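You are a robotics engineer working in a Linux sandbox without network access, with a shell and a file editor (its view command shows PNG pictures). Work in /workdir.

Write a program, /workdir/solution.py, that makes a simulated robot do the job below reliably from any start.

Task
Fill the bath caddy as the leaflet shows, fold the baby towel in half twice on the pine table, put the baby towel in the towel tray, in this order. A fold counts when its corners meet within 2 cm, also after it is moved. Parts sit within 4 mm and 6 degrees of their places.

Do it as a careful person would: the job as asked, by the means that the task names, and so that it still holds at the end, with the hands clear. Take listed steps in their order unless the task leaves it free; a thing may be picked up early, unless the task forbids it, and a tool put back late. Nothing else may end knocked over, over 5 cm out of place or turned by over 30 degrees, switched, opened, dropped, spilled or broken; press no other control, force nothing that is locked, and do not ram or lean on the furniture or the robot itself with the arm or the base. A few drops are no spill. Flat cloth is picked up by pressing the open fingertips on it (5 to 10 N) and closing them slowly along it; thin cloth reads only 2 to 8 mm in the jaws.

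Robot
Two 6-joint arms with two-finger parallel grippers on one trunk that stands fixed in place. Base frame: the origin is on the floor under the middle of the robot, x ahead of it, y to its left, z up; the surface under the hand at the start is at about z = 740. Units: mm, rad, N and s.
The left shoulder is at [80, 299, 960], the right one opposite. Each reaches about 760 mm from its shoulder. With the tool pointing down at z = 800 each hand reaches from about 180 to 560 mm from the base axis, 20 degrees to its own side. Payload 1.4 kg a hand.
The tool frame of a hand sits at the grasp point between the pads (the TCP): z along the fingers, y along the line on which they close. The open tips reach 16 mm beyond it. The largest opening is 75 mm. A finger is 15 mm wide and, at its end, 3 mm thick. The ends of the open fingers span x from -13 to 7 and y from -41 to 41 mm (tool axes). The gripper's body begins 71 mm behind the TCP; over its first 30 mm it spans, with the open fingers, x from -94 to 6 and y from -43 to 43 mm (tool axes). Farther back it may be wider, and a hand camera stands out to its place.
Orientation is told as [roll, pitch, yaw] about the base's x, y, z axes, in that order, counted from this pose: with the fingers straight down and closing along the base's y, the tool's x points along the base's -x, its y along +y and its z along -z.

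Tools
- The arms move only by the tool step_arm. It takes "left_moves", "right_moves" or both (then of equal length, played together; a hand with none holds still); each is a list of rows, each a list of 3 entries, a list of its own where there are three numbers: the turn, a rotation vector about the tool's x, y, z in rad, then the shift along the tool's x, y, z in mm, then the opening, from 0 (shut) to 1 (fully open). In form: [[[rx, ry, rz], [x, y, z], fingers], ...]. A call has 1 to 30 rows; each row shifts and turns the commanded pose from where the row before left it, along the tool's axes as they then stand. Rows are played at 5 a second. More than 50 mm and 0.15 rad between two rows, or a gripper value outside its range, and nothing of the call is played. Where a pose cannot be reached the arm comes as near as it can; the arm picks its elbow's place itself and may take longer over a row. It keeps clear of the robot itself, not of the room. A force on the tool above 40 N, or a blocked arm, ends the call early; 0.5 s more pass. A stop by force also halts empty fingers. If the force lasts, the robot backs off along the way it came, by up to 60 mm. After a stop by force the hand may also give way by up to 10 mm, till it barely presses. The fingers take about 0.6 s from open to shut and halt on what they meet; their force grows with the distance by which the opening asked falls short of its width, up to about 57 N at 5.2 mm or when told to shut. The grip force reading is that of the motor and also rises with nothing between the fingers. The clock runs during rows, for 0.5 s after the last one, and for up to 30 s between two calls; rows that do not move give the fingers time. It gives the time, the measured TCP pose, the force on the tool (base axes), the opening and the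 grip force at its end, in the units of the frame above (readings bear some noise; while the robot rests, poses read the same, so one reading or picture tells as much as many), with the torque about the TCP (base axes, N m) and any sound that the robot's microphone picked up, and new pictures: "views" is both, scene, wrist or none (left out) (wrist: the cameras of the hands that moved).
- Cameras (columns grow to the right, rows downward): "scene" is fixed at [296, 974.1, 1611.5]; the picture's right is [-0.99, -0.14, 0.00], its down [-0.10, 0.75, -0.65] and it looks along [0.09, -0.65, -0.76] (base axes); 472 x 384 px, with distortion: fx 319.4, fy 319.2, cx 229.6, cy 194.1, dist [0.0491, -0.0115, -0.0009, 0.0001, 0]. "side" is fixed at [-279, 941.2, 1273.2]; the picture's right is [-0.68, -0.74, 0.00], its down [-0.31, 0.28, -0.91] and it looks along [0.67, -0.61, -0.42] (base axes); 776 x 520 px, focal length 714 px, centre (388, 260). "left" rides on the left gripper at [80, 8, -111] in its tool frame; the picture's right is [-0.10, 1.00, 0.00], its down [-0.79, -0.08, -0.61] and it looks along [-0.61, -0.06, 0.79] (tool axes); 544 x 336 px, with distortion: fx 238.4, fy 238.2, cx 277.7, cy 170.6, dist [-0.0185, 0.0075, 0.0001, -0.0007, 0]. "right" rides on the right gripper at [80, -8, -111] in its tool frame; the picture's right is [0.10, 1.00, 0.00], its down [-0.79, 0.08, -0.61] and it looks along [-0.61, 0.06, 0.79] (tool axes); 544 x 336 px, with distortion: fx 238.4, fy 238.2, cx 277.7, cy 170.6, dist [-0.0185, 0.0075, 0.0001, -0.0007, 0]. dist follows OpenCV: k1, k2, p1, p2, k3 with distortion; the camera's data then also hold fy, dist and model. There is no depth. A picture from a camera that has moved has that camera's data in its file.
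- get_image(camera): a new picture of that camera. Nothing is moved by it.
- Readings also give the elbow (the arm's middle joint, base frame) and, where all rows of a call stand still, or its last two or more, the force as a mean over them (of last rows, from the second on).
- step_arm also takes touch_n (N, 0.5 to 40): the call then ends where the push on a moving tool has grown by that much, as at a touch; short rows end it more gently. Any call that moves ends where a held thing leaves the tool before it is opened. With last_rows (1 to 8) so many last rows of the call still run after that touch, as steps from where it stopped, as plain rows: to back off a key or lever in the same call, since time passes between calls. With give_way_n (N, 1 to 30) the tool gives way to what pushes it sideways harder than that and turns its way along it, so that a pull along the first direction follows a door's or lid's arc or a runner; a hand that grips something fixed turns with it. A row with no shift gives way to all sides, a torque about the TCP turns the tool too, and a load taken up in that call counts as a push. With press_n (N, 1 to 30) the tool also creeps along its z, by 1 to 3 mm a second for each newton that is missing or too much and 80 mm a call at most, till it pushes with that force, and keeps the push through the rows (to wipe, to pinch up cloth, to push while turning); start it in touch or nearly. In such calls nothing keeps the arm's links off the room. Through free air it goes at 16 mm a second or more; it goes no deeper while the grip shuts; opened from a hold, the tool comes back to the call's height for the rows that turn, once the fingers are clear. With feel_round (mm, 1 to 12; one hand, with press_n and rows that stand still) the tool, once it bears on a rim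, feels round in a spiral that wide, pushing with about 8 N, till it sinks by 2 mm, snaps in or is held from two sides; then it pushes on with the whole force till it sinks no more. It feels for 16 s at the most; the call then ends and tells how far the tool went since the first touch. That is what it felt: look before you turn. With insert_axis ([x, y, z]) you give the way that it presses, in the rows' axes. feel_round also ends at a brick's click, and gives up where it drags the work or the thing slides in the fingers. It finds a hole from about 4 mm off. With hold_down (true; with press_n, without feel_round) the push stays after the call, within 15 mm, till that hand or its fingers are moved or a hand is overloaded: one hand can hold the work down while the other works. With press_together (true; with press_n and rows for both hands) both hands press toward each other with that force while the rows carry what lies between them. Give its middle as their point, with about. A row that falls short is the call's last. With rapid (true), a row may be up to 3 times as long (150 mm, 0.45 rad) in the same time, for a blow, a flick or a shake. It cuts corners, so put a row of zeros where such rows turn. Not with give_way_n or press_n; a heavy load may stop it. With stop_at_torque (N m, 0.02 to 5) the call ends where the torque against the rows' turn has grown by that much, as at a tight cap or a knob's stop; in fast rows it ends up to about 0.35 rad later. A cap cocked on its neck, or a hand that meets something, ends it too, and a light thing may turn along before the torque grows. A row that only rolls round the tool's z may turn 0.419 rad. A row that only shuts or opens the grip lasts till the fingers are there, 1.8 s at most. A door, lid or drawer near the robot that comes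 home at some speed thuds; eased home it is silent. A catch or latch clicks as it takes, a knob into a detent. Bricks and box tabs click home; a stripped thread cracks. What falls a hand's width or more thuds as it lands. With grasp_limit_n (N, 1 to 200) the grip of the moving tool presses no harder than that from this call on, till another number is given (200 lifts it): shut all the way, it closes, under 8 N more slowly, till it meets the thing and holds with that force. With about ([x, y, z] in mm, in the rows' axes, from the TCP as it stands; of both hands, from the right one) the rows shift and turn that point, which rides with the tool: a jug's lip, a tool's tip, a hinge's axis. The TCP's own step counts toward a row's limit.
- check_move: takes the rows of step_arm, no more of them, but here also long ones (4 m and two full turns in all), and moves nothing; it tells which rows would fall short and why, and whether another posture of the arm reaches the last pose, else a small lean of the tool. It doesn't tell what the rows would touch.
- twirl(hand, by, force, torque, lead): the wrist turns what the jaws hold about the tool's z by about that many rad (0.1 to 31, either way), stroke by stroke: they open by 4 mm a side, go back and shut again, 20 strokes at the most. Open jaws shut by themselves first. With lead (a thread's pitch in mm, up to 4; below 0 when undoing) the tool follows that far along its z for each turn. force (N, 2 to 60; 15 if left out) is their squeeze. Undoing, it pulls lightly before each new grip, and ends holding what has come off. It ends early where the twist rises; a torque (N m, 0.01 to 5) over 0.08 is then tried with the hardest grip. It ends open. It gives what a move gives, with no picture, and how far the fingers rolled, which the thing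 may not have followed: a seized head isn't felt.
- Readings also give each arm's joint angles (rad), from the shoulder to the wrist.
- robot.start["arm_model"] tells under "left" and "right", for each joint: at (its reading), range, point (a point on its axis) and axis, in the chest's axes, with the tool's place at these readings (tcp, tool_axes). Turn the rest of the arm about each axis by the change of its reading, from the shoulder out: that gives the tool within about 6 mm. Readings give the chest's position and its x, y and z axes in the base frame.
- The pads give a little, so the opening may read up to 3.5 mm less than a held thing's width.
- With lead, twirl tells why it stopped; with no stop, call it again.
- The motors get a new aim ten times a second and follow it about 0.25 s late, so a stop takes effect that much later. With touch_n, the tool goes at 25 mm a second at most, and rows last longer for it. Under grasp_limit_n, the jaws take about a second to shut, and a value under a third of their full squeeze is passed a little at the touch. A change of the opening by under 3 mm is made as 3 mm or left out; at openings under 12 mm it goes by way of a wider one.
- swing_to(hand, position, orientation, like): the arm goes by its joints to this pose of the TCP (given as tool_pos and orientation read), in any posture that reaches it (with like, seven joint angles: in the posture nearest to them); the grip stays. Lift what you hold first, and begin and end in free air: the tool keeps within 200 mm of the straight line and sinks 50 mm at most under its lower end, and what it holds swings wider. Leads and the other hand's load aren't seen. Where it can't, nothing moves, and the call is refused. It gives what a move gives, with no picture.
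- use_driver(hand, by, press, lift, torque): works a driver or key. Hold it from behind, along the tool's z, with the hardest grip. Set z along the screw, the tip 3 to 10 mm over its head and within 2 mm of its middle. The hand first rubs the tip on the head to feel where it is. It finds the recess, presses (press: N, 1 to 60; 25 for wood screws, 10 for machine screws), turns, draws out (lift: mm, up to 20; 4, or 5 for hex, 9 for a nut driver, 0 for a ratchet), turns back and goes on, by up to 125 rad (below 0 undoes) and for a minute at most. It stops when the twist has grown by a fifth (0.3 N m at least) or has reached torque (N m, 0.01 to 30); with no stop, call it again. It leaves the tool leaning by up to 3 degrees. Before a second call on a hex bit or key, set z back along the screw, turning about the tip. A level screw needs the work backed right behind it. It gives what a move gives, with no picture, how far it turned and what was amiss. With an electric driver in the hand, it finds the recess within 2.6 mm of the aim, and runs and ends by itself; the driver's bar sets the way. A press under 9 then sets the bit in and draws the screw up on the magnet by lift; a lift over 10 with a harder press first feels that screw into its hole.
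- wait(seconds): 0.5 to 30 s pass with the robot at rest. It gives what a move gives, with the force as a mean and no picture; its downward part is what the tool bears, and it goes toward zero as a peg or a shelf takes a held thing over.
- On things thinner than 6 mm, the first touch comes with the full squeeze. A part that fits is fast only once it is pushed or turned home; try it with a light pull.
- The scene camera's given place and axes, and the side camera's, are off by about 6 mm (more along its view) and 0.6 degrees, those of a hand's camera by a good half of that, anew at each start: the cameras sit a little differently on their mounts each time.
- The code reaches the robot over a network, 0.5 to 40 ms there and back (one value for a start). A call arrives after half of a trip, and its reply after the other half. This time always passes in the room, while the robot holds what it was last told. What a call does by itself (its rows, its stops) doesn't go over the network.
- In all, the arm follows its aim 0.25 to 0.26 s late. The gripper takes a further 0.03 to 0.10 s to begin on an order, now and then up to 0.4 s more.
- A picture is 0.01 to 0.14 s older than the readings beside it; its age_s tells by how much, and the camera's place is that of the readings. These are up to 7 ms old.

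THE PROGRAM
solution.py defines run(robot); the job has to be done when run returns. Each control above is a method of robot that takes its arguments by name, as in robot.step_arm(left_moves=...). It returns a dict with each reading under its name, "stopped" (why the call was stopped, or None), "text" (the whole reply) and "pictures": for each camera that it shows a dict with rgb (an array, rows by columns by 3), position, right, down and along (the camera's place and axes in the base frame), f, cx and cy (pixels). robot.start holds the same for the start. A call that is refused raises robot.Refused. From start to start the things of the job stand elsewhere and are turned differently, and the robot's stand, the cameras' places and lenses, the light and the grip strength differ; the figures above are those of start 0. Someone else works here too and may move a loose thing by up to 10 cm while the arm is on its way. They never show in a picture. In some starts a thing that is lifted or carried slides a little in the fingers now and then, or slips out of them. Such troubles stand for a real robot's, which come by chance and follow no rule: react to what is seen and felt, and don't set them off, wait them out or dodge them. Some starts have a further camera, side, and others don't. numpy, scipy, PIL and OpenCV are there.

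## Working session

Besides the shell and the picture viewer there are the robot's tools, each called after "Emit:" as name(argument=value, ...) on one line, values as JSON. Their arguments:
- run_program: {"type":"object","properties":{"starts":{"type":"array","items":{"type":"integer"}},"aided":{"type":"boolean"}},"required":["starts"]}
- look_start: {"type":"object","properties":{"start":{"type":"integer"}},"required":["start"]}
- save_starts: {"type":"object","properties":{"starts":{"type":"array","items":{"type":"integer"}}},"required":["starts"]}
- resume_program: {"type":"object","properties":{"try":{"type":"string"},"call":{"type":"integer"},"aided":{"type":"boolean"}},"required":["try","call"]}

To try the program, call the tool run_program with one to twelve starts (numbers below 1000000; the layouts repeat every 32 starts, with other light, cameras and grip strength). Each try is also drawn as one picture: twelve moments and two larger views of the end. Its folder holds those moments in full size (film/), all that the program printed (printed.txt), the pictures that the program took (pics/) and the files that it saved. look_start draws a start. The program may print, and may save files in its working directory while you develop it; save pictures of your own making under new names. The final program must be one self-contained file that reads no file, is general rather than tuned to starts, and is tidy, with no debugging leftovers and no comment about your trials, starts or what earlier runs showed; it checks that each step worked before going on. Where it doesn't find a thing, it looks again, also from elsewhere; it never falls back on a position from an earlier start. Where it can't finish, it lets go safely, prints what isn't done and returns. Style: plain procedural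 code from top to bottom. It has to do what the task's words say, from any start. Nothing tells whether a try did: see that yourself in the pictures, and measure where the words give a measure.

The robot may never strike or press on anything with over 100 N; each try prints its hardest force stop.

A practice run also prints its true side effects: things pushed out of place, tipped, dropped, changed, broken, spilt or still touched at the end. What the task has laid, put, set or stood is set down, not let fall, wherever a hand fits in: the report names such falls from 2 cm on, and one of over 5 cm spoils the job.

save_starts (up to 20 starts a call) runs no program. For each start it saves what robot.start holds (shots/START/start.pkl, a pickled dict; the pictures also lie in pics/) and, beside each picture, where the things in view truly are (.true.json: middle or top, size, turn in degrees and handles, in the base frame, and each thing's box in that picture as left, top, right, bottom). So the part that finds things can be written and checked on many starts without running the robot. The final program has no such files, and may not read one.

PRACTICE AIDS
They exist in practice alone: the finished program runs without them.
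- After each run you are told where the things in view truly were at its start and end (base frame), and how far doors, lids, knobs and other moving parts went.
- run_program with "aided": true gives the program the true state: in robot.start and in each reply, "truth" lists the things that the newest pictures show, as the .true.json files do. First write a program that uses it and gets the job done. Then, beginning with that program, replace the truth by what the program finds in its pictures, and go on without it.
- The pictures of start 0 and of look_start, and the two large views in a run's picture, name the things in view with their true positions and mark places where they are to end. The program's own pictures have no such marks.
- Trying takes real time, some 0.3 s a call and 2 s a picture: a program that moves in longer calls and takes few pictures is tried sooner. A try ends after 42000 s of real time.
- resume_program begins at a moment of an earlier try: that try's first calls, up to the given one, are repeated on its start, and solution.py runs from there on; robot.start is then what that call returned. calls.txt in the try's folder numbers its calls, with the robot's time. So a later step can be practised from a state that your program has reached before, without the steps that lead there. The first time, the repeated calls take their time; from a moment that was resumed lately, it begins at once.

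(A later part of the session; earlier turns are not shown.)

```bash
cd /workdir && cat src/p7_towel.py
```

```text
# ---------------------------------------------------------- seeing the towel
# An edge's frame lies at its middle, with x into the cloth.

TOWEL_LENGTH, TOWEL_WIDTH = 338.0, 260.0
TOWEL_SHAPES = [(345, 260), (175, 266), (178, 138)]
TRAY_PARTS = [(block(228, 188, (0, 18, 4), (28, 18, 0)), "sky")]
TRAY_SOLID = (0, 0, 114, 94, 18, 0, 28)


def with_tray(world):
    return gather(bodies(world) + [(world.tray, [TRAY_SOLID])])


def patch_box(views, colour, height):
    """The frame and the size of the least rectangle round the largest patch of a colour on a level, or None."""
    centre = np.array([450.0, -50.0])
    charts = [from_above(view, colour_map(view, colour), centre, (800, 1200), TABLE + height, 2.0) for view in views]
    share = sum(chart * seen for chart, seen in charts) / (sum(seen for _, seen in charts) + 0.01)
    rims = cv2.findContours(cv2.morphologyEx(np.uint8(share > 0.4), cv2.MORPH_OPEN, np.ones((3, 3))), cv2.RETR_EXTERNAL, cv2.CHAIN_APPROX_NONE)[0]
    rims = [rim for rim in rims if cv2.contourArea(rim) > 2000]
    if not rims:
        return None
    rim = max(rims, key=cv2.contourArea)
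    R = rot_z(wrap(np.radians(cv2.minAreaRect(rim)[2]), np.pi / 2))
    points = (centre + 2 * rim[:, 0] - np.array(share.shape[::-1]) + 1) @ R[:2, :2]
    return (R @ np.r_[(points.min(0) + points.max(0)) / 2, TABLE], R), np.ptp(points, axis=0) + 2


def edge_of(frame, size, quarter, height):
    """An edge of a rectangle and its half length: the near, right, far or left one for quarter 0 to 3."""
    R = frame[1] @ rot_z(quarter * np.pi / 2)
    return (frame[0] - R[:, 0] * size[quarter % 2] / 2 + height * UP, R), size[1 - quarter % 2] / 2


def cloth_ends(view, spots, outward, search, screens):
    """How far out from each spot the picture shows the cloth to end, and where it shows that plainly."""
    offsets = np.arange(-search - 6, search + 6.01, 0.5)
    points = spots[:, None] + offsets[:, None] * outward
    pixels = project(view, points).reshape(*points.shape[:2], 2)
    seen = in_sight(view, pixels) & ~screened(view.p, points.reshape(-1, 3), screens).reshape(points.shape[:2])
    cloth, unseen = np.cumsum(sample(colour_map(view, "purple"), pixels), 1), np.cumsum(~seen, 1)
    drop = (2 * cloth[:, 12:-12] - cloth[:, :-24] - cloth[:, 24:]) / 12 * (unseen[:, 24:] == unseen[:, :-24])
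    return offsets[12 + drop.argmax(1)], drop.max(1) > 0.6


def see_edge(views, edge, half, screens, search=35):
    """An edge of the towel and its half length, as pictures show it and the two edges beside it; None if they don't."""
    for reach in (search, 12):
        lines = [(np.array([[0, y, 0] for y in np.linspace(15 - half, half - 15, 24)]), np.array([-1, 0, 0]))]
        lines += [(np.array([[x, side * half, 0] for x in range(15, 100, 7)]), np.array([0, side, 0])) for side in (1, -1)]
        rows = []
        for (spots, outward), view in product(lines, views):
            found, plain = cloth_ends(view, placed(spots, edge), edge[1] @ outward, reach, screens)
            rows += [[*outward[:2], abs(outward[1]), np.cross(spot, outward)[2] * 1e-3, gap] for spot, gap in zip(spots[plain], found[plain])]
        rows = np.reshape(rows, (-1, 5))
        if (rows[:, 2] == 0).sum() < 6 or (rows[:, 2] == 1).sum() < 4:
            return None
        step = robust_step(rows[:, :4], -rows[:, 4], reach / 6, np.diag(1 / np.square([40, 40, 5, 100])), np.zeros(4))[0]
        edge, half = compose(edge, (np.r_[step[:2], 0], rot_z(step[3] * 1e-3))), half + step[2]
    return edge, half


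def corner_offset(view, edge, side, screens):
    """How far the corner on one side of a long edge lies from where that edge has it, by one picture alone."""
    lines = [([[0, side * y, 0] for y in range(55, 121, 5)], [-1, 0, 0]), ([[x, side * TOWEL_WIDTH / 2, 0] for x in range(7, 50, 3)], [0, side, 0])]
    ends = [(edge[1] @ outward, *cloth_ends(view, placed(np.array(spots, float), edge), edge[1] @ outward, 14, screens)) for spots, outward in lines]
    return sum((outward * np.median(found[plain]) for outward, found, plain in ends if plain.sum() > 3), np.zeros(3))


def hover_at(arm, world, point):
    """Go to high above a point, with the camera on the table ahead."""
    lean = np.interp(np.linalg.norm(point[:2] - shoulder(arm)[:2]), [260, 390, 450, 510], [-0.08, 0.14, 0.28, 0.48])
    R = rot_z(heading(arm, point)) @ rot_y(-lean) @ tool_axes(-heading(arm, point))
    follow((arm, travel(arm, world, lifted(arm, (np.r_[point[:2], TABLE], R), 250))), rest=2)


def view_table(arm, world, place):
    hover_at(arm, world, np.array(place, float))
    return look(arm)


def see_towel(world):
    """The towel's outline in pictures from both hands, and how often that shows it to be folded (None: crumpled)."""
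    views = []
    for places in ([(250, 270), (250, -160)], [(390, 200), (390, -90)], [(300, 420), (330, -330)]):
        views += [view_table(arm, world, place) for arm, place in zip(world.arms, places)]
        box = patch_box(views, "purple", 8)
        if box and len(views) > 2:
            folds = [k for k, shape in enumerate(TOWEL_SHAPES) if np.abs(box[1] - shape).max() < 28]
            return Record(views=views, frame=box[0], size=box[1], folds=folds[0] if folds else None)
    raise Trouble("the towel was not found")


def towel_edge(world, towel, quarter):
    height = (3, 7, 14)[towel.folds or 0]
    found = see_edge(towel.views, *edge_of(*patch_box(towel.views, "purple", height), quarter, height), with_tray(world))
    if found is None:
        raise Trouble("the towel's edge was not seen")
    return found


def tray_in(view, world):
    """Find the tray in a picture, where it was or where its colour is. Its frame has x along its long sides."""
    guesses = [world.tray] if world.tray else []
    box = patch_box([view], "sky", 28)
    if box and np.abs(np.sort(box[1])[::-1] - np.multiply(TRAY_SOLID[2:4], 2)).max() < 20:
        (p, R), size = box
        guesses.append((p, rot_z(wrap(yaw_of(R) + (size[0] < size[1]) * np.pi / 2, np.pi))))
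    fits = [fit_outline([view], TRAY_PARTS, pose, freedom(pose, [10, 10, 3], [10, 10, 60]), None, (12, 8, 5, 3, 2, 2)) for pose in guesses]
    (p, R), share, count = max(fits, key=lambda fit: fit[1] * fit[2], default=((None, None), 0, 0))
    if share < 0.55 or count < 60:
        return None
    world.tray = levelled((np.r_[p[:2], TABLE], R))
    return world.tray


def see_tray(arm, world):
    for place in [(330, -250), (400, -330), (400, -150), (270, -400), (480, -280)]:
        tray = tray_in(view_table(arm, world, place), world)
        if tray:
            return tray
    raise Trouble("the towel tray was not found")


# --------------------------------------------------------- handling the towel
# An edge is taken between one finger on the cloth and one on the table beside it.
# The hand is placed by a point of its own, most often the pinch between the tips.

PINCH = np.array([1.0, 0.0, 12.0])
TILTS = np.arange(-0.7, 0.71, 0.05)


def cloth_pose(arm, solids, point, inward, sense, scoop, aside, opening=None):
    """The tool's pose for a pinch at a point, with the jaws closing along inward, and how awkward it is. The tips tilt
    to the left by aside, and inward as nearly by scoop as reach and solids allow. With an opening, the inner tip
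    is over the point and the lower one on the table."""
    across = np.cross(UP, inward)
    upright = rot(aside * inward) @ tool_axes(np.arctan2(sense * across[1], sense * across[0]))
    best = Record(cost=np.inf, pose=None)
    for dislike, ahead in sorted((16 * (ahead - scoop) ** 2, ahead) for ahead in ([scoop] if opening else TILTS)):
        if dislike > best.cost:
            break
        R = rot(-ahead * across) @ upright
        p = point - R @ PINCH
        if opening:
            tips = [R @ [1, side * (opening / 2 + 1.5), 16] for side in (-sense, sense)]
            p = np.r_[(point - tips[0])[:2], TABLE + 1 - min(tips[0][2], tips[1][2])]
        q = motors_for(arm, p, R)
        if slack(q) > 0.06:
            body = arm_spheres(arm, q, hand_spheres(opening) if opening else PALM)
            gap = min(clearance(body, solids), lowest(body[-len(PALM) - 3:]) - TABLE - 15)
            cost = dislike + (max(1.05 - elbow_bend(arm, q), 0) / 0.3) ** 2 + max(2 - gap, 0) ** 2
            best = Record(cost=cost, pose=(p, R)) if cost < best.cost else best
    return best


def beside(world, arm, pose, margin=40):
    """The solids in the way of one arm while the other holds a pose, if any."""
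    spheres = [] if pose is None else arm_spheres(arm, motors_for(arm, *pose), PALM) + [0, 0, 0, margin]
    return gather(bodies(world) + [((np.array([x, y, z]), np.eye(3)), [(0, 0, r, r, r, -r, r)]) for x, y, z, r in spheres])


def glide(arms, paths, step=18.0, **options):
    """Take each arm's pinch straight through the poses of its path, all arms in step."""
    ways, postures = [[tool_pose(arm), *path] for arm, path in zip(arms, paths)], [[] for _ in arms]
    for k in range(1, len(ways[0])):
        count = max(len(line(arm, way[k - 1], way[k], step, PINCH)) for arm, way in zip(arms, ways))
        for arm, way, run in zip(arms, ways, postures):
            run += line(arm, way[k - 1], way[k], step, PINCH, count)
    reply = follow(*zip(arms, postures), **options)
    gaps = [compose(invert(path[-1]), tool_pose(arm)) for arm, path in zip(arms, paths)]
    if any(np.linalg.norm(p) + 150 * np.linalg.norm(rot_vector(R)) > 45 for p, R in gaps):
        for arm in arms:
            regain_command(arm, reply)
        raise Trouble("the arms fell short of their goal")


def set_jaws(arms, opening):
    """Go to an opening at once. A halt because the cloth moves in the jaws does no harm."""
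    for _ in range(2):
        try:
            return play([(arm, [arm.command] * 2, [opening / 75] * 2) for arm in arms], grasp_limit_n=200)
        except Trouble as trouble:
            print("While working the jaws: %s" % trouble)


def hover_over(arms, world, poses, opening):
    """Bring the open hands over poses; two hands come from the sides."""
    for arm, (p, R) in list(zip(arms, poses))[::-1]:
        arm.grip = opening / 75
        wide = lifted(arm, (p + [10, 50 * arm.side, 0], R), 140) if len(arms) > 1 else lifted(arm, (p, R), 70)
        follow((arm, travel(arm, world, wide)), rest=2)
    if len(arms) > 1:
        glide(arms, [[lifted(arm, pose, height) for height in (130, 70)] for arm, pose in zip(arms, poses)], step=25, rest=2)


def pressing(arm, pose, depth):
    """The pose that a hand strives for to press straight down."""
    return pose[0] - depth * (UP + 0.3 * rot_z(heading(arm, pose[0]))[:, 0]), pose[1]


def press_on(arms, poses, depth, inside=np.zeros(3)):
    """From above, press the fingertips on the cloth. Gives the poses that the hands then strive for.
    Close to the tray they come down further inside, and make room by going outward."""
    stops = [(inside, 45), (inside, 19), (0, 19), (0, 10)] if inside.any() else [(0, 10)]
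    glide(arms, [[lifted(arm, (p + aside, R), height) for aside, height in stops] for arm, (p, R) in zip(arms, poses)], step=10, learn=0.6)
    pressed = [pressing(arm, pose, depth) for arm, pose in zip(arms, poses)]
    try:
        glide(arms, [[pose] for pose in pressed], step=6, learn=0)
    except Trouble as trouble:
        print("While pressing on the towel: %s" % trouble)
        pressed = [((p + pose[0]) / 2, R) for (p, R), pose in zip(pressed, poses)]
        glide(arms, [[pose] for pose in pressed], step=6, learn=0)
    if any(miss(arm, *pose, PINCH)[2] < -12 for arm, pose in zip(arms, poses)):
        raise Trouble("a finger came down on something")
    return pressed


def shut_from_outside(arm, pose, way, opening, rows=4):
    """Shut the jaws while the hand goes a way inward, so that the inner finger doesn't drag the cloth under it."""
    commands = with_leads(arm, line(arm, pose, (pose[0] + way, pose[1]), 1, count=rows))[0]
    grips = [width / 75 * (width > 12) for width in np.linspace(opening, 0, rows + 1)[1:]]
    try:
        play([(arm, commands + commands[-1:], grips + [0])], grasp_limit_n=200)
    except Trouble as trouble:
        print("While working the jaws: %s" % trouble)
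        set_jaws([arm], 0)


def release(arms, opening):
    """Let the cloth go and rise from it."""
    set_jaws(arms, opening)
    for height, step in ((30, 10), (50, 25)):
        glide(arms, [[lifted(arm, tool_pose(arm), height)] for arm in arms], step=step, learn=0)


def hand_poses(world, hold, frame, knot):
    """The poses of the holding hands at a knot (x, y, height, scoop) of a frame whose x points into the cloth
    as it lay, and their cost. At height 0 the open fingers stand on the cloth."""
    (x, y, height, scoop), poses, cost = knot, [], 0
    for arm, aside, offset in zip(hold.arms, hold.asides, hold.offsets):
        point = np.r_[(placed(np.array([x, y + arm.side * (hold.taut if height else hold.apart) / 2, 0]), frame) + offset)[:2], TABLE + height]
        way = cloth_pose(arm, beside(world, hold.arms[0], poses[0] if poses else None), point, frame[1][:, 0], 1 if poses else -1,
                         scoop, aside, None if height else hold.opening)
        poses, cost = poses + [way.pose], cost + way.cost
    return poses, cost


def reachable_poses(world, hold, frame, knot):
    poses, cost = hand_poses(world, hold, frame, knot)
    if np.isinf(cost + hold.cost):
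        raise Trouble("the towel is out of reach")
    return poses


def plan_hold(world, arms, grip, stops):
    """A grip with its arms, its cost, and for each arm the sideways tilt that best suits all stops (frame, knot).
    That tilt stays the same till the release, or the hand would twist the cloth."""
    hold = Record(**vars(grip), arms=arms, asides=[], offsets=[np.zeros(3)] * len(arms), cost=np.inf)
    for count, arm in enumerate(arms):
        chosen, hold.cost = hold.asides[:count], np.inf
        for dislike, aside in sorted((grip.upright * (aside + arm.side * grip.splay) ** 2, aside) for aside in TILTS):
            if dislike < hold.cost:
                trial = Record(**{**vars(hold), "asides": chosen + [aside]})
                cost = dislike + sum(hand_poses(world, trial, *stop)[1] for stop in stops)
                hold.cost, hold.asides = min((hold.cost, hold.asides), (cost, trial.asides))
        if np.isinf(hold.cost):
            break
    return hold


def stand_back(world, busy):
    for arm in world.arms:
        if all(arm is not other for other in busy):
            hover_at(arm, world, shoulder(arm) + [190, 60 * arm.side, 0])


def take_edge(world, hold, found):
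    """Look at an edge of the towel from close by and grip it. Gives its frame."""
    stand_back(world, hold.arms)
    hover_over(hold.arms, world, reachable_poses(world, hold, found[0], hold.start), hold.opening)
    views = [look(arm) for arm in hold.arms]
    close = see_edge(views, *found, with_tray(world), 20)
    if close is None or np.linalg.norm(close[0][0] - found[0][0]) > 15:
< truncated lines 287-289 >
...rm, view in zip(hold.arms, views)]
    else:
        tray_in(views[0], world)
    poses, inward = reachable_poses(world, hold, close[0], hold.start), close[0][1][:, 0]
    fingers = finger_spheres(hold.opening)
    gap = clearance(np.c_[placed(fingers[:, :3], poses[-1]), fingers[:, 3]], gather([(world.tray, [TRAY_SOLID])]))
    pressed = press_on(hold.arms, poses, hold.depth, np.clip(8 - gap, 0, 24) * inward)
    if hold.advance:
        shut_from_outside(hold.arms[0], pressed[0], hold.advance * (inward - 0.2 * UP), hold.opening)
    else:
        set_jaws(hold.arms, 0)
    if any(not hold.least < arm.width < hold.least + 9 for arm in hold.arms):
        raise Trouble("the towel's edge was not caught")
    return close[0]


def carry(world, hold, frame, knots):
    """Take the held edge through knots of a frame. Gives the level way by which each hand stays behind the last one."""
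    paths = list(zip(*(reachable_poses(world, hold, frame, knot) for knot in knots)))
    glide(hold.arms, paths, learn=0)
    if any(arm.width < 0.6 * hold.least for arm in hold.arms):
        raise Trouble("the towel slipped out of the fingers")
    return np.array([miss(arm, *path[-1], PINCH) for arm, path in zip(hold.arms, paths)]) * [1, 1, 0]


def turned_back(frame):
    return frame[0], frame[1] @ rot_z(np.pi)


def room_for(frame, solids, xs, y):
    """The least gap between the solids and a line on the table, along a frame's x."""
    return clearance(np.c_[placed(np.array([[x, y, 5] for x in xs], float), frame), np.zeros(len(xs))], solids)


def fingertips(opening, upright=12):
    return Record(opening=opening, upright=upright, splay=0, apart=0, taut=0)


def slide(world, towel, spot, way, depth):
    """Press the open fingertips on a spot of the flat towel and draw it along a way."""
    p, R = compose(towel.frame, (np.r_[spot, 0], rot_z(np.pi / 2)))
    ends = [((at, R), (0, 0, 0, 0)) for at in (p, p + way)]
    hold = min((plan_hold(world, [arm], fingertips(36), ends) for arm in world.arms), key=lambda hold: hold.cost)
    start, end = (reachable_poses(world, hold, *stop) for stop in ends)
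    stand_back(world, hold.arms)
    hover_over(hold.arms, world, start, hold.opening)
    press_on(hold.arms, start, depth)
    glide(hold.arms, [[(end[0][0] - depth * UP, end[0][1])]], step=8, learn=0)
    release(hold.arms, hold.opening)


def let_towel_go(world):
    """After a mishap, lower whatever is still held of the towel, let go and get clear."""
    low = [arm for arm in world.arms if tool_pose(arm)[0][2] < OVER_ALL + 60]
    holding = [arm for arm in low if holds(arm)]
    try:
        if holding:
            glide(holding, [[(np.r_[p[:2], min(p[2], TABLE + 55)], R)] for p, R in map(tool_pose, holding)], learn=0)
    except Trouble as trouble:
        print("While lowering the towel: %s" % trouble)
    try:
        if low:
            release(low, 44)
    except Trouble as trouble:
        print("While getting clear: %s" % trouble)


# ---------------------------------------------------------- freeing the towel
# A hem that is caught at the foot of the caddy or of a block would drag it along. It is pinched
# up there and levered out over that thing's top edge, which also holds the thing in its place.

def caught_at(world, towel, solids, least_gap):
    """Where the left hem runs into a solid, as a frame with x into that solid; None if it is clear of them."""
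    edge, half = towel_edge(world, towel, 3)
    ys = np.arange(10 - half, half - 10, 4)
    gaps = np.array([room_for(edge, solids, [0], y) for y in ys])
    if gaps.min() > least_gap:
        return None
    y = ys[gaps.argmin()] + 9 * np.sign(ys[gaps < gaps.min() + 8].mean() - ys[gaps.argmin()])
    return turned_back(compose(edge, (np.array([-np.interp(y, ys, gaps), y, 0]), np.eye(3))))


def lever_out(arm, world, wall, opening):
    """Pinch up the cloth at the foot of a wall, and tilt the hand over that wall while bearing down on it."""
    knots = [(-12, 0, 0, 0.08)] + [(-14, 0, 1, -tilt) for tilt in (0.2, 0.4, 0.55, 0.7)]
    poses = reachable_poses(world, plan_hold(world, [arm], fingertips(opening, 20), [(wall, knot) for knot in knots]), wall, knots[0])
    inward, along = wall[1][:, 0], wall[1][:, 1]
    stand_back(world, [arm])
    hover_over([arm], world, poses, opening)
    pressed = press_on([arm], poses, 12, -8 * inward)[0]
    shut_from_outside(arm, pressed, 0.35 * opening * inward - 3 * UP, opening, 12)
    if arm.width < 1.5:
        raise Trouble("the cloth was not pinched up")
    pinch = placed(PINCH, tool_pose(arm))
    axes = [rot(tilt * along) @ pressed[1] for tilt in (0, 0.18, 0.38, 0.53, 0.68, 0.78)]
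    steps = [pressing(arm, (pinch - R @ PINCH, R), depth) for R, depth in zip(axes, (14, 24, 45, 58, 60, 60))]
    for start, end in zip(steps, steps[1:]):
        follow((arm, line(arm, start, end, 10, PINCH)), learn=0)
        if (pinch - placed(PINCH, tool_pose(arm))) @ inward > 15:
            break
    glide([arm], [[(pinch - 10 * inward - R @ PINCH, R) for R in (start[1], axes[0])]], step=10, learn=0)
    release([arm], 30)


def free_hem(world, crowd):
    """See to it that the flat towel is not caught at any of some bodies."""
    wall = None
    for opening in (56, 62, 52, 68, 58, 64, None):
        try:
            towel = see_towel(world)
            wall = caught_at(world, towel, gather(crowd), 7 if wall else 2.8)
            if wall and opening:
                lever_out(world.arms[0], world, wall, opening)
                slide(world, towel, (25, -70), -75 * towel.frame[1][:, 1], 9)
        except Trouble as trouble:
            print("While freeing the towel: %s" % trouble)
            let_towel_go(world)
        if wall is None:
            return
    raise Trouble("the towel's hem is caught")


# ---------------------------------------------------------- folding the towel
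# The first fold leaves the top layer a little to the left, because the second
# fold takes more cloth from its outer layer than from its inner one.

SINGLE = Record(opening=36.0, start=(24, 0, 0, 0.1), depth=9.0, advance=0, least=1.2, upright=12, splay=0.15, apart=237.0, taut=253.0)
DOUBLE = Record(opening=44.0, start=(34, 0, 0, 0.4), depth=9.0, advance=17, least=3.0, upright=50, splay=0, apart=0, taut=0)
FOURFOLD = Record(opening=56.0, start=(38, 0, 0, 0.3), depth=9.0, advance=20, least=6.0, upright=20, splay=0, apart=0, taut=0)
FINGER_ROOM = 50.0
STAGGER = 12.5
HEM = 21.5
SHORTFALL = 4.5
SQUARED = -51.0
CLEAR_OF_TRUNK = 230.0


def free_place(world, nearest):
    """A frame for the first fold's line, close to the nearest one possible, with room for the cloth and for a finger at its right."""
    solids = with_tray(world)
    rims = [(range(-20, 180, 10), 130 + STAGGER, 14), (range(-20, 180, 10), -130, 10), (range(65, 110, 10), -130, FINGER_ROOM)]

    def crowding(shift):
        frame = compose(nearest, (np.r_[shift, 0], np.eye(3)))
        lacks = [max(wanted - room_for(frame, solids, xs, y), 0) for xs, y, wanted in rims]
        return np.square(lacks) @ [1, 1, 0.15] + np.square(shift) @ [0.02, 0.01]
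    return compose(nearest, (np.r_[min(product(range(0, 71, 10), range(-60, 61, 3)), key=crowding), 0], np.eye(3)))


def ease_tray_aside(world, distance):
    """Make room beside the towel: the fingertips draw the tray a little to the right by its wall."""
    arm, world.eased = world.arms[1], True
    frame = turned_back(see_tray(arm, world))
    stops = [(frame, (0, y, 21, 0)) for y in (60, 84 + distance, 70 + distance)]
    hold = plan_hold(world, [arm], fingertips(70, 20), stops)
    poses = [reachable_poses(world, hold, *stop)[0] for stop in stops]
    hover_over([arm], world, poses[:1], hold.opening)
    seen = tray_in(look(arm), world)
    if seen and np.linalg.norm(seen[0] - frame[0]) > 10:
        world.eased = False
        raise Trouble("the tray is not where it was")
    glide([arm], [poses], step=8, learn=0)
    release([arm], hold.opening)
    see_tray(arm, world)


def fold_away(world, towel):
    """The first fold: both hands take the near edge, draw the towel flat and lay that edge on the far one."""
    found = towel_edge(world, towel, 0)
    p, R = found[0]
    slant = SINGLE.apart / 2 * abs(R[1, 0])
    if p[0] - slant < CLEAR_OF_TRUNK:
        return slide(world, towel, (towel.size[0] / 2 - 75, 18), np.array([CLEAR_OF_TRUNK + 25 - p[0] + slant, 0, 0]), 6)
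    fold = free_place(world, (np.r_[(p + (CLEAR_OF_TRUNK + 42 + slant - p[0]) * R[:, 0])[:2], TABLE], R))
    room = room_for(fold, with_tray(world), range(65, 110, 10), -130)
    if room < FINGER_ROOM - 3 and not world.eased:
        return ease_tray_aside(world, min(FINGER_ROOM + 20 - room, 32))
    far = compose(fold, (np.array([TOWEL_LENGTH / 2, 0, 3]), np.eye(3)))
    draw = [(max(CLEAR_OF_TRUNK + slant - fold[0][0], -65), 0, 25, 0), (-65, 0, 166, 0)]
    lay = np.array([(x, STAGGER, height, 0) for x, height in ((-169, 158), (-70.5, 88), (-26.5, 43))])
    hold = plan_hold(world, world.arms, SINGLE, [(found[0], SINGLE.start), (fold, draw[0]), (fold, draw[1]), (far, lay[-1])])
    edge = take_edge(world, hold, found)
    held = np.mean([placed(placed(PINCH, tool_pose(arm)), invert(edge))[0] for arm in hold.arms])
    carry(world, hold, edge, [(held, 0, 20, 0.05)])
    carry(world, hold, fold, draw)
    seen = see_edge([look(arm) for arm in hold.arms], turned_back(far), TOWEL_WIDTH / 2, with_tray(world), 45)
    if seen:
        corners = placed(np.array([[0, side * TOWEL_WIDTH / 2, 0] for side in (-1, 1)]), compose(invert(far), seen[0]))
        held_deeper = np.clip(6 - 1.3 * corners[:, 0].min(), 0, 18)
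        lay[:, 0] -= held_deeper
        far = turned_back(seen[0])
    behind = carry(world, hold, far, lay[:2])
    behind[:, 1] = behind[:, 1].mean()
    hold.offsets = behind + [corner_offset(look(arm), turned_back(far), -arm.side, with_tray(world)) for arm in hold.arms]
    carry(world, hold, far, lay[2:])
    release(hold.arms, 52)


def fold_aside(world, towel):
    """The second fold: one hand takes the middle of the right edge and lays it on the left one.
    The hand has to stay upright for that, so the right one may first draw the towel its way."""
    edge, half = found = towel_edge(world, towel, 1)
    solids, ways = with_tray(world), []
    room = room_for((edge[0], edge[1] @ rot_z(np.pi / 2)), solids, range(-30, 31, 10), 0)
    grip = Record(**{**vars(DOUBLE), "start": (34, 0, 0, np.interp(room, [22, 38], [0.1, 0.4]))})
    for arm, draw in [(world.arms[0], 0)] + [(world.arms[1], draw) for draw in range(0, 211, 30)]:
        left = compose(edge, (np.array([TOWEL_WIDTH + STAGGER - draw, 0, 0]), np.eye(3)))
        if draw and room_for((left[0], left[1] @ rot_z(np.pi / 2)), solids, range(-90, 91, 10), TOWEL_WIDTH / 2 + 6) < 38:
            break
        hold = plan_hold(world, [arm], grip, [(edge, grip.start), (left, (-HEM, 0, 52, -0.15))])
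        ways.append((hold.cost + (draw / 200) ** 2, hold, draw, left))
    _, hold, draw, left = min(ways, key=lambda way: way[0])
    carry(world, hold, take_edge(world, hold, found), [(22, 0, 16, 0.35), (96 - draw - min(draw, 40), 0, 105, 0), (125 - draw, 0, 118, 0)])
    seen = see_edge([look(hold.arms[0])], turned_back(left), half, solids, 45)
    left, longer = (turned_back(seen[0]), np.clip(seen[1] - half, -6, 6)) if seen else (left, 0)
    scoop = reachable_poses(world, hold, left, (-HEM, 0, 52, -0.15))[0][1][:, 2] @ left[1][:, 0]
    for x, height in ((-60, 90), (-HEM, 52)):
        hold.offsets = carry(world, hold, left, [(x + 20 * scoop, -longer - SHORTFALL, height, -0.15)])
    release(hold.arms, 52)


def put_in_tray(world, towel):
    """Take the folded towel by its back and draw it over the rim into the tray."""
    arm, across = world.arms[1], (np.zeros(3), rot_z(np.pi / 2))
    tray, found = compose(see_tray(arm, world), across), towel_edge(world, towel, 1)
    way = [(150, 0, 70, 0.3), (100, 0, 80, 0.3), (40, 0, 76, 0.3), (-25, 0, 52, 0.3), (-62, 0, 24, 0.2)]
    hold = plan_hold(world, [arm], FOURFOLD, [(found[0], FOURFOLD.start), (tray, way[0]), (tray, way[-1])])
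    carry(world, hold, take_edge(world, hold, found), [(-15, 0, 22, 0.3)])
    carry(world, hold, tray, way[:2])
    seen = tray_in(look(arm), world)
    carry(world, hold, compose(seen, across) if seen else tray, way[2:])
    release([arm], arm.width + 22)


def see_in_tray(arm, world):
    """From above, how far to the left of the tray's middle the towel's back lies; None if the towel isn't in there."""
    arm.grip = 0.0
    view = view_table(arm, world, (world.tray[0] - 65 * rot_z(heading(arm, world.tray[0]))[:, 0])[:2])
    tray, box = tray_in(view, world), patch_box([view], "purple", 22)
    if tray is None or box is None or np.abs(placed(box[0][0], invert(tray))[:2] / [40, 45]).max() > 1:
        return None
    y = placed(box[0][0], invert(tray))[1] - 66
    found, plain = cloth_ends(view, placed(np.array([[x, y, 18] for x in range(-10, 61, 5)]), tray), -tray[1][:, 1], 25, None)
    return y - (np.median(found[plain]) if plain.any() else 0)


def stroke_top(arm, world, back, height):
    """The top layer falls behind on its way over the rim. Stroke it forward, with the layers under it against the tray's wall."""
    frame = compose(world.tray, (np.zeros(3), rot_z(np.pi / 2)))
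    knots = [(x, -25, height, 0) for x in (back + 9, SQUARED + 28)]
    hold = plan_hold(world, [arm], FOURFOLD, [(frame, knot) for knot in knots])
    first, last = (reachable_poses(world, hold, frame, knot)[0] for knot in knots)
    hover_over([arm], world, [first], 0)
    glide([arm], [[lifted(arm, first, 16)]], step=10, learn=0.6)
    glide([arm], [[first]], step=4, learn=0)
    glide([arm], [[last]], step=5, learn=0)
    release([arm], 0)


def square_up(arm, world):
    """Tell whether the towel lies in the tray, and bring its layers together there."""
    for height in (24, 21, 18):
        back = see_in_tray(arm, world)
        if back is None or back > SQUARED:
            return back is not None
        stroke_top(arm, world, back, height)
    return see_in_tray(arm, world) is not None


def fold_and_put_away(world):
    """Look how far the towel has got and do the next step, till it lies folded in the tray."""
    see_tray(world.arms[1], world)
    free_hem(world, world.stands.values())
    for attempt in range(12):
        towel = see_towel(world)
        away = np.linalg.norm(towel.frame[0] - world.tray[0]) > 70
        if away and towel.folds is None:
            raise Trouble("the towel lies crumpled")
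        try:
            if away:
                world.folds = towel.folds
                (fold_away, fold_aside, put_in_tray)[towel.folds](world, towel)
            if world.folds == 2 and square_up(world.arms[1], world):
                return
        except Trouble as trouble:
            print("While handling the towel: %s" % trouble)
            let_towel_go(world)
    raise Trouble("the towel could not be brought any further")
```

```bash
cd /workdir && cat src/p8_run.py && grep -n "push_with" src/*.py dev/*.py | head && sed -n 283,292p src/p7_towel.py && cat dev/spyt.py && cat dev/tail_all.py && cat dev/build.sh
```

```text
# ------------------------------------------------------------------- the job

def calibrate_arms(world):
    """Find the caddy, and calibrate one arm after the other on it."""
    left, right = world.arms
    aside = [300, -330, 1000], tool_axes(0, 0.1)
    swing(right, motors_for(right, *aside))
    world.caddy = calibrate(left, find_caddy(left), [100, 100, 300], 8)
    swing(left, motors_for(left, [200, 600, 1000], tool_axes(1.1)))
    calibrate(right, world.caddy, [0.5, 0.5, 2], 7)
    swing(right, motors_for(right, *aside))


def look_round(world):
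    """Find all things. The towel can be freed from the caddy only while that is empty."""
    left, right = world.arms
    survey(left, world)
    see_tray(right, world)
    free_hem(world, [(world.caddy, CADDY_SOLIDS)])
    stand_back(world, [left])


def what_is_left(world):
    """The parts of the job that are not done, for a program that has to stop."""
    left = ["the %s is not in its place in the caddy" % thing.name for thing in world.things if not thing.placed]
    return left + ["the towel is not folded twice"] * (world.folds < 2) + ["the towel is not in the tray"]


def run(robot):
    world = Record(arms=new_arms(robot), things=leaflet_parts(),
                   caddy=None, leaflet=None, tray=None, stands={}, stood=[], doubted=True, folds=0, eased=False)
    try:
        calibrate_arms(world)
        look_round(world)
        fill_caddy(world.arms[0], world)
        fold_and_put_away(world)
        doubts = ["the %s does not sit quite right" % thing.name for thing in world.things if thing.askew]
        print("The caddy is filled, and the towel lies folded in the tray. Not done: %s." % ("; ".join(doubts) or "nothing"))
    except Trouble as trouble:
        print("Stopped, because %s. Not done: %s." % (trouble, "; ".join(what_is_left(world))))
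    try:
        if world.caddy is not None:
            stand_back(world, [])
    except Trouble as trouble:
        print("While taking the hands away: %s" % trouble)
src/p1_arm.py:339:def push_with(arm, force):
dev/lib.py:360:def push_with(arm, force):
dev/unsnag.py:25:    push_with(right, -22 * UP)
dev/unsnag.py:31:    push_with(right, 22 * UP)
    hover_over(hold.arms, world, reachable_poses(world, hold, found[0], hold.start), hold.opening)
    views = [look(arm) for arm in hold.arms]
    close = see_edge(views, *found, with_tray(world), 20)
    if close is None or np.linalg.norm(close[0][0] - found[0][0]) > 15:
        raise Trouble("the towel is not where it was")
    if hold.apart:
        hold.offsets = [corner_offset(view, close[0], arm.side, with_tray(world)) for arm, view in zip(hold.arms, views)]
    else:
        tray_in(views[0], world)
    poses, inward = reachable_poses(world, hold, close[0], hold.start), close[0][1][:, 0]

# ---- dev logging for the towel
import functools,traceback
G.last=None;G.keep=True
def tw(T): return next((t for t in T if t['name']=='baby towel'),None)
def snap(tag,cam=None):
    T=G.robot.get_image(camera=cam or ('side' if 'side' in G.robot.start['pictures'] or G.side else 'scene'))['truth'];t=tw(T) or tw(G.robot.get_image(camera='scene')['truth'])
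    G.T={x['name']:x for x in T}
    if t is None: P('SNAP',tag,'unseen');return
    c=np.array(t['own_corners'],float);G.c=c;G.t=t
    P('SNAP',tag,mark(G.robot),c.ravel().astype(int),t['top_z'],t.get('lies_open'));return c
G.side=False
def _edge(r,views,edge,half,*a):
    t=tw(G.truth)
    if r is None or t is None: P(' EDGE',G.robot.n,None if r is None else (r[0][0],r[1]));return
    (p,R),h=r;c=placed(np.array(t['own_corners'],float),invert((p,R)))
    P(' EDGE',G.robot.n,p[:2],'yaw %.1f half %.1f'%(np.degrees(wrap(yaw_of(R),np.pi/2)),h),'moved',placed(p,invert(edge))[:2],'true',[(k,int(round(x[0])),int(round(x[1]))) for k,x in enumerate(c) if abs(x[0])<50])
spy('see_edge',_edge)
spy('see_towel',lambda r,*a:P(' BOX',G.robot.n,r.frame[0][:2],'%.1f'%np.degrees(yaw_of(r.frame[1])),r.size,r.folds))
def _tray(r,*a):
    t=next((t for t in G.truth if t['name']=='towel tray'),None)
    if t and 'top' not in t: P(t);t['top']=t['centre']
    if t and not hasattr(G,'tray0'): G.tray0=np.array(t['top'],float)
    P('TRAY',G.robot.n,r[0][:2],'yaw %.1f'%np.degrees(yaw_of(r[1])),t and (r[0][:2]-t['top'][:2],round(np.degrees(wrap(yaw_of(r[1])-np.radians(t['yaw']+90),np.pi)),1)))
spy('tray_in',lambda r,*a:_tray(r) if r else P('TRAY none',G.robot.n))
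def _press(r,arms,poses,d): G.press=[(a.hand[0],-miss(a,*p,PINCH),p[1][:2,2]*100) for a,p in zip(arms,poses)]
spy('press_on',lambda r,arms,poses,d,inside=0:(_press(r,arms,poses,d),np.any(inside) and P('TUCK',np.linalg.norm(inside))))
def _take(r,world,hold,*a): P(' GRIP',G.robot.n,[a.width for a in hold.arms],np.round(hold.asides,2).tolist(),hold.arms[0].hand[0],'s%.2f'%hold.start[3],'d%s'%sys._getframe(2).f_locals.get('draw','') if len(hold.arms)==1 else '','c%.1f'%hold.cost,G.press);snap('grip')
spy('take_edge',_take)
spy('release',None,lambda arms,o:P(' pre',mark(G.robot)))
def _glide(r,arms,paths,**k): G.last=[(a.hand[0],a.width,-miss(a,*path[-1],PINCH),path[-1][1][:2,2]*100) for a,path in zip(arms,paths)]
spy('glide',_glide)
def _carry(r,*a,**k): P(' CARRY',G.robot.n,G.last);snap('carry')
G.quiet=False
spy('carry',lambda r,*a,**k:None if G.quiet else _carry(r))
spy('free_place',lambda r,w,n:P(' lane',r[0][:2],placed(r[0],invert(n))[:2]))
def rel(tag):
    c=snap(tag);e=c[0]-c[3] if tag=='flat' else None
    P('REL',tag,((c[:3]-c[3])[:,:2]).ravel().astype(int) if tag!='fold1' else np.r_[(c[0]-c[3])[:2],(c[1]-c[2])[:2]].astype(int),'z',(c[:,2]-740).astype(int),'max %.0f'%(max(np.linalg.norm((a-b)[:2]) for a in c for b in c) if tag!='fold1' else max(np.linalg.norm((c[0]-c[3])[:2]),np.linalg.norm((c[1]-c[2])[:2]))))
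def true_world(robot,cad):
    T=robot.get_image(camera='scene')['truth'];things=leaflet_parts();N={'soap':'baby soap','duck':'little duck','thermometer':'bath thermometer','hairbrush':'baby hairbrush'}
    divs=[t for t in T if t['name']=='caddy divider'];D={t['name']:t for t in T}
    for th in things:
        t=(divs.pop() if divs else None) if 'divider' in th.name else D.get(N.get(th.name,th.name))
        if t:
            R=rot_z(np.radians(t['yaw']));th.pose=(np.array([*t['centre'][:2],t['foot_top_z'][0]],float)-(R[:,0]*3 if 'brush' in th.name else 0),R)
    return Record(caddy=cad,things=things,leaflet=None,stands={t.name:(t.pose,[t.stand]) for t in things if t.stand and t.pose},doubted=False,tray=None,stood=[])
def auto(robot,table):
    p=np.r_[robot.start['left_tool_pos'],robot.start['right_tool_pos']];best=None
    for run,n in table:
        r,L,Rt=resume(robot,run,n);d=np.linalg.norm(np.r_[forward(as_drawn(L),L.q)[0],forward(as_drawn(Rt),Rt.q)[0]]-p)
        if best is None or d<best[0]: best=(d,r,L,Rt,run,n)
    P('resumed',round(best[0],1),best[4:]);G.robot=best[1];G.side=True
    try: G.robot.get_image(camera='side')
    except Exception: G.side=False
    G.robot.extra.arms=list(best[2:4]);G.keep=True
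    return best[1:4]
def in_tray(tag):
    T=G.robot.get_image(camera='scene')['truth'];trs=[x for x in T if x['name']=='towel tray'] or [G.T.get('towel tray')];tr=trs[0];t=G.t
    if tr is None: return P('notray')
    at=np.array(tr.get('top') or tr['centre'],float);yaw=tr['yaw']+90
    F=(at,rot_z(wrap(np.radians(yaw),np.pi)));b=placed(np.array(t['corners'],float),invert(F));c=placed(G.c,invert(F))
    P('TRAYFIT',tag,'box',b[:,:2].min(0).astype(int),b[:,:2].max(0).astype(int),'centre',placed(np.array(t['centre']),invert(F)).astype(int),'rel',(c[:3]-c[3])[:,:2].astype(int).ravel(),'tray moved',(at-G.tray0)[:2],'' if 'top' in tr else trs)
def _stage(k):
    def before(world,towel): P('STAGE',k,mark(G.robot));G.n0=G.robot.n
    def after(r,world,towel):
        rel(['fold1','fold2','tray'][k])
        if k==2: in_tray('end');P('INTRAY',mark(G.robot))
    spy(['fold_away','fold_aside','put_in_tray'][k],after,before)
for k in range(3): _stage(k)
spy('see_in_tray',lambda r,*a:P('ENDS',G.robot.n,np.round([r or 0],1)))
spy('stroke_top',lambda r,*a:(P(' stroke',G.stroke),rel('jog'),in_tray('jog')))
spy('let_towel_go',lambda r,w:snap('after'),lambda w:(P('TROUBLE',G.robot.n,sys.exc_info()[1]),snap('trouble')))
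spy('fold_and_put_away',None,lambda w:(setattr(G,'thing',None),snap('flat')))
spy('release',None,lambda *a:setattr(G,'stroke',G.last))
spy('corner_offset',lambda r,view,edge,side,s:tw(G.truth) and P(' CORNER',G.robot.n,r[:2],min((((np.array(c)-placed(np.array([0,side*130,0]),edge)-r)[:2]) for c in tw(G.truth)['own_corners']),key=np.linalg.norm)))
def variant(table):
    f='/workdir/tmp/variant.txt';k=int(open(f).read());open(f,'w').write(str(k+1));P('VARIANT',table[k%len(table)]);return table[k%len(table)]

def _bodies(tag):
    snap(tag);T={x['name']:x for x in G.robot.get_image(camera='scene')['truth']}
    P(' BODIES',[(k,np.round(v.get('centre') or v.get('top'),0)[:2].tolist(),v.get('yaw')) for k,v in T.items() if k=='bath caddy' or 'block' in k or 'brush' in k])
spy('caught_at',lambda r,w,t,s,g:P('CAUGHT',G.robot.n,r and r[0][:2]))
def _lev(r,arm,*a): _bodies('levered');P(' LEVER',G.lev)
spy('lever_out',_lev,lambda *a:(setattr(G,'lev',[]),P('LEVER',mark(G.robot))))
_f2=follow
def follow(*t,**k):
    r=_f2(*t,**k)
    if sys._getframe(1).f_code.co_name=='lever_out':
        l=sys._getframe(1).f_locals;G.lev.append((t[0][0].width,placed(PINCH,tool_pose(t[0][0]))-l['pinch'],r['left_force'][2],r['left_ft_torque'][0]))
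    return r
spy('slide',lambda r,*a:_bodies('slid'))

def _begin(world): G.robot.arms=world.arms;G.robot.extra=world
spy('calibrate_arms',None,_begin)
def _filled(*a):
    G.truth=G.robot.get_image(camera='scene').get('truth',[])
    for t in G.robot.extra.things: P('END',t.name,t.placed,in_caddy_true(t))
spy('fill_caddy',_filled)
_run=run
def run(robot):
    robot=G.robot=Counted(robot);robot.cap=1800
    try: _run(robot)
    except Exception: P(traceback.format_exc()[-600:])
    except Cap: P('Error: CAP')
    robot.cap=1e9;P('OVER',robot.n)
#!/bin/bash
# build.sh [tail files...] : concatenates src parts and dev tails into solution.py
cd /workdir; cat src/p*.py "$@" > solution.py; cat src/p*.py > dev/lib.py
mkdir -p /tmp/bchk; cd /tmp/bchk; python3 - <<'P'
import runpy,ast,builtins
g=runpy.run_path('/workdir/solution.py');t=ast.parse(open('/workdir/solution.py').read())
bound={n.id for n in ast.walk(t) if isinstance(n,ast.Name) and not isinstance(n.ctx,ast.Load)}|{n.arg for n in ast.walk(t) if isinstance(n,ast.arg)}|{n.name for n in ast.walk(t) if isinstance(n,(ast.FunctionDef,ast.ExceptHandler,ast.alias))}
print('built; undefined:',sorted({n.id for n in ast.walk(t) if isinstance(n,ast.Name)}-bound-set(g)-set(dir(builtins))))
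P
```

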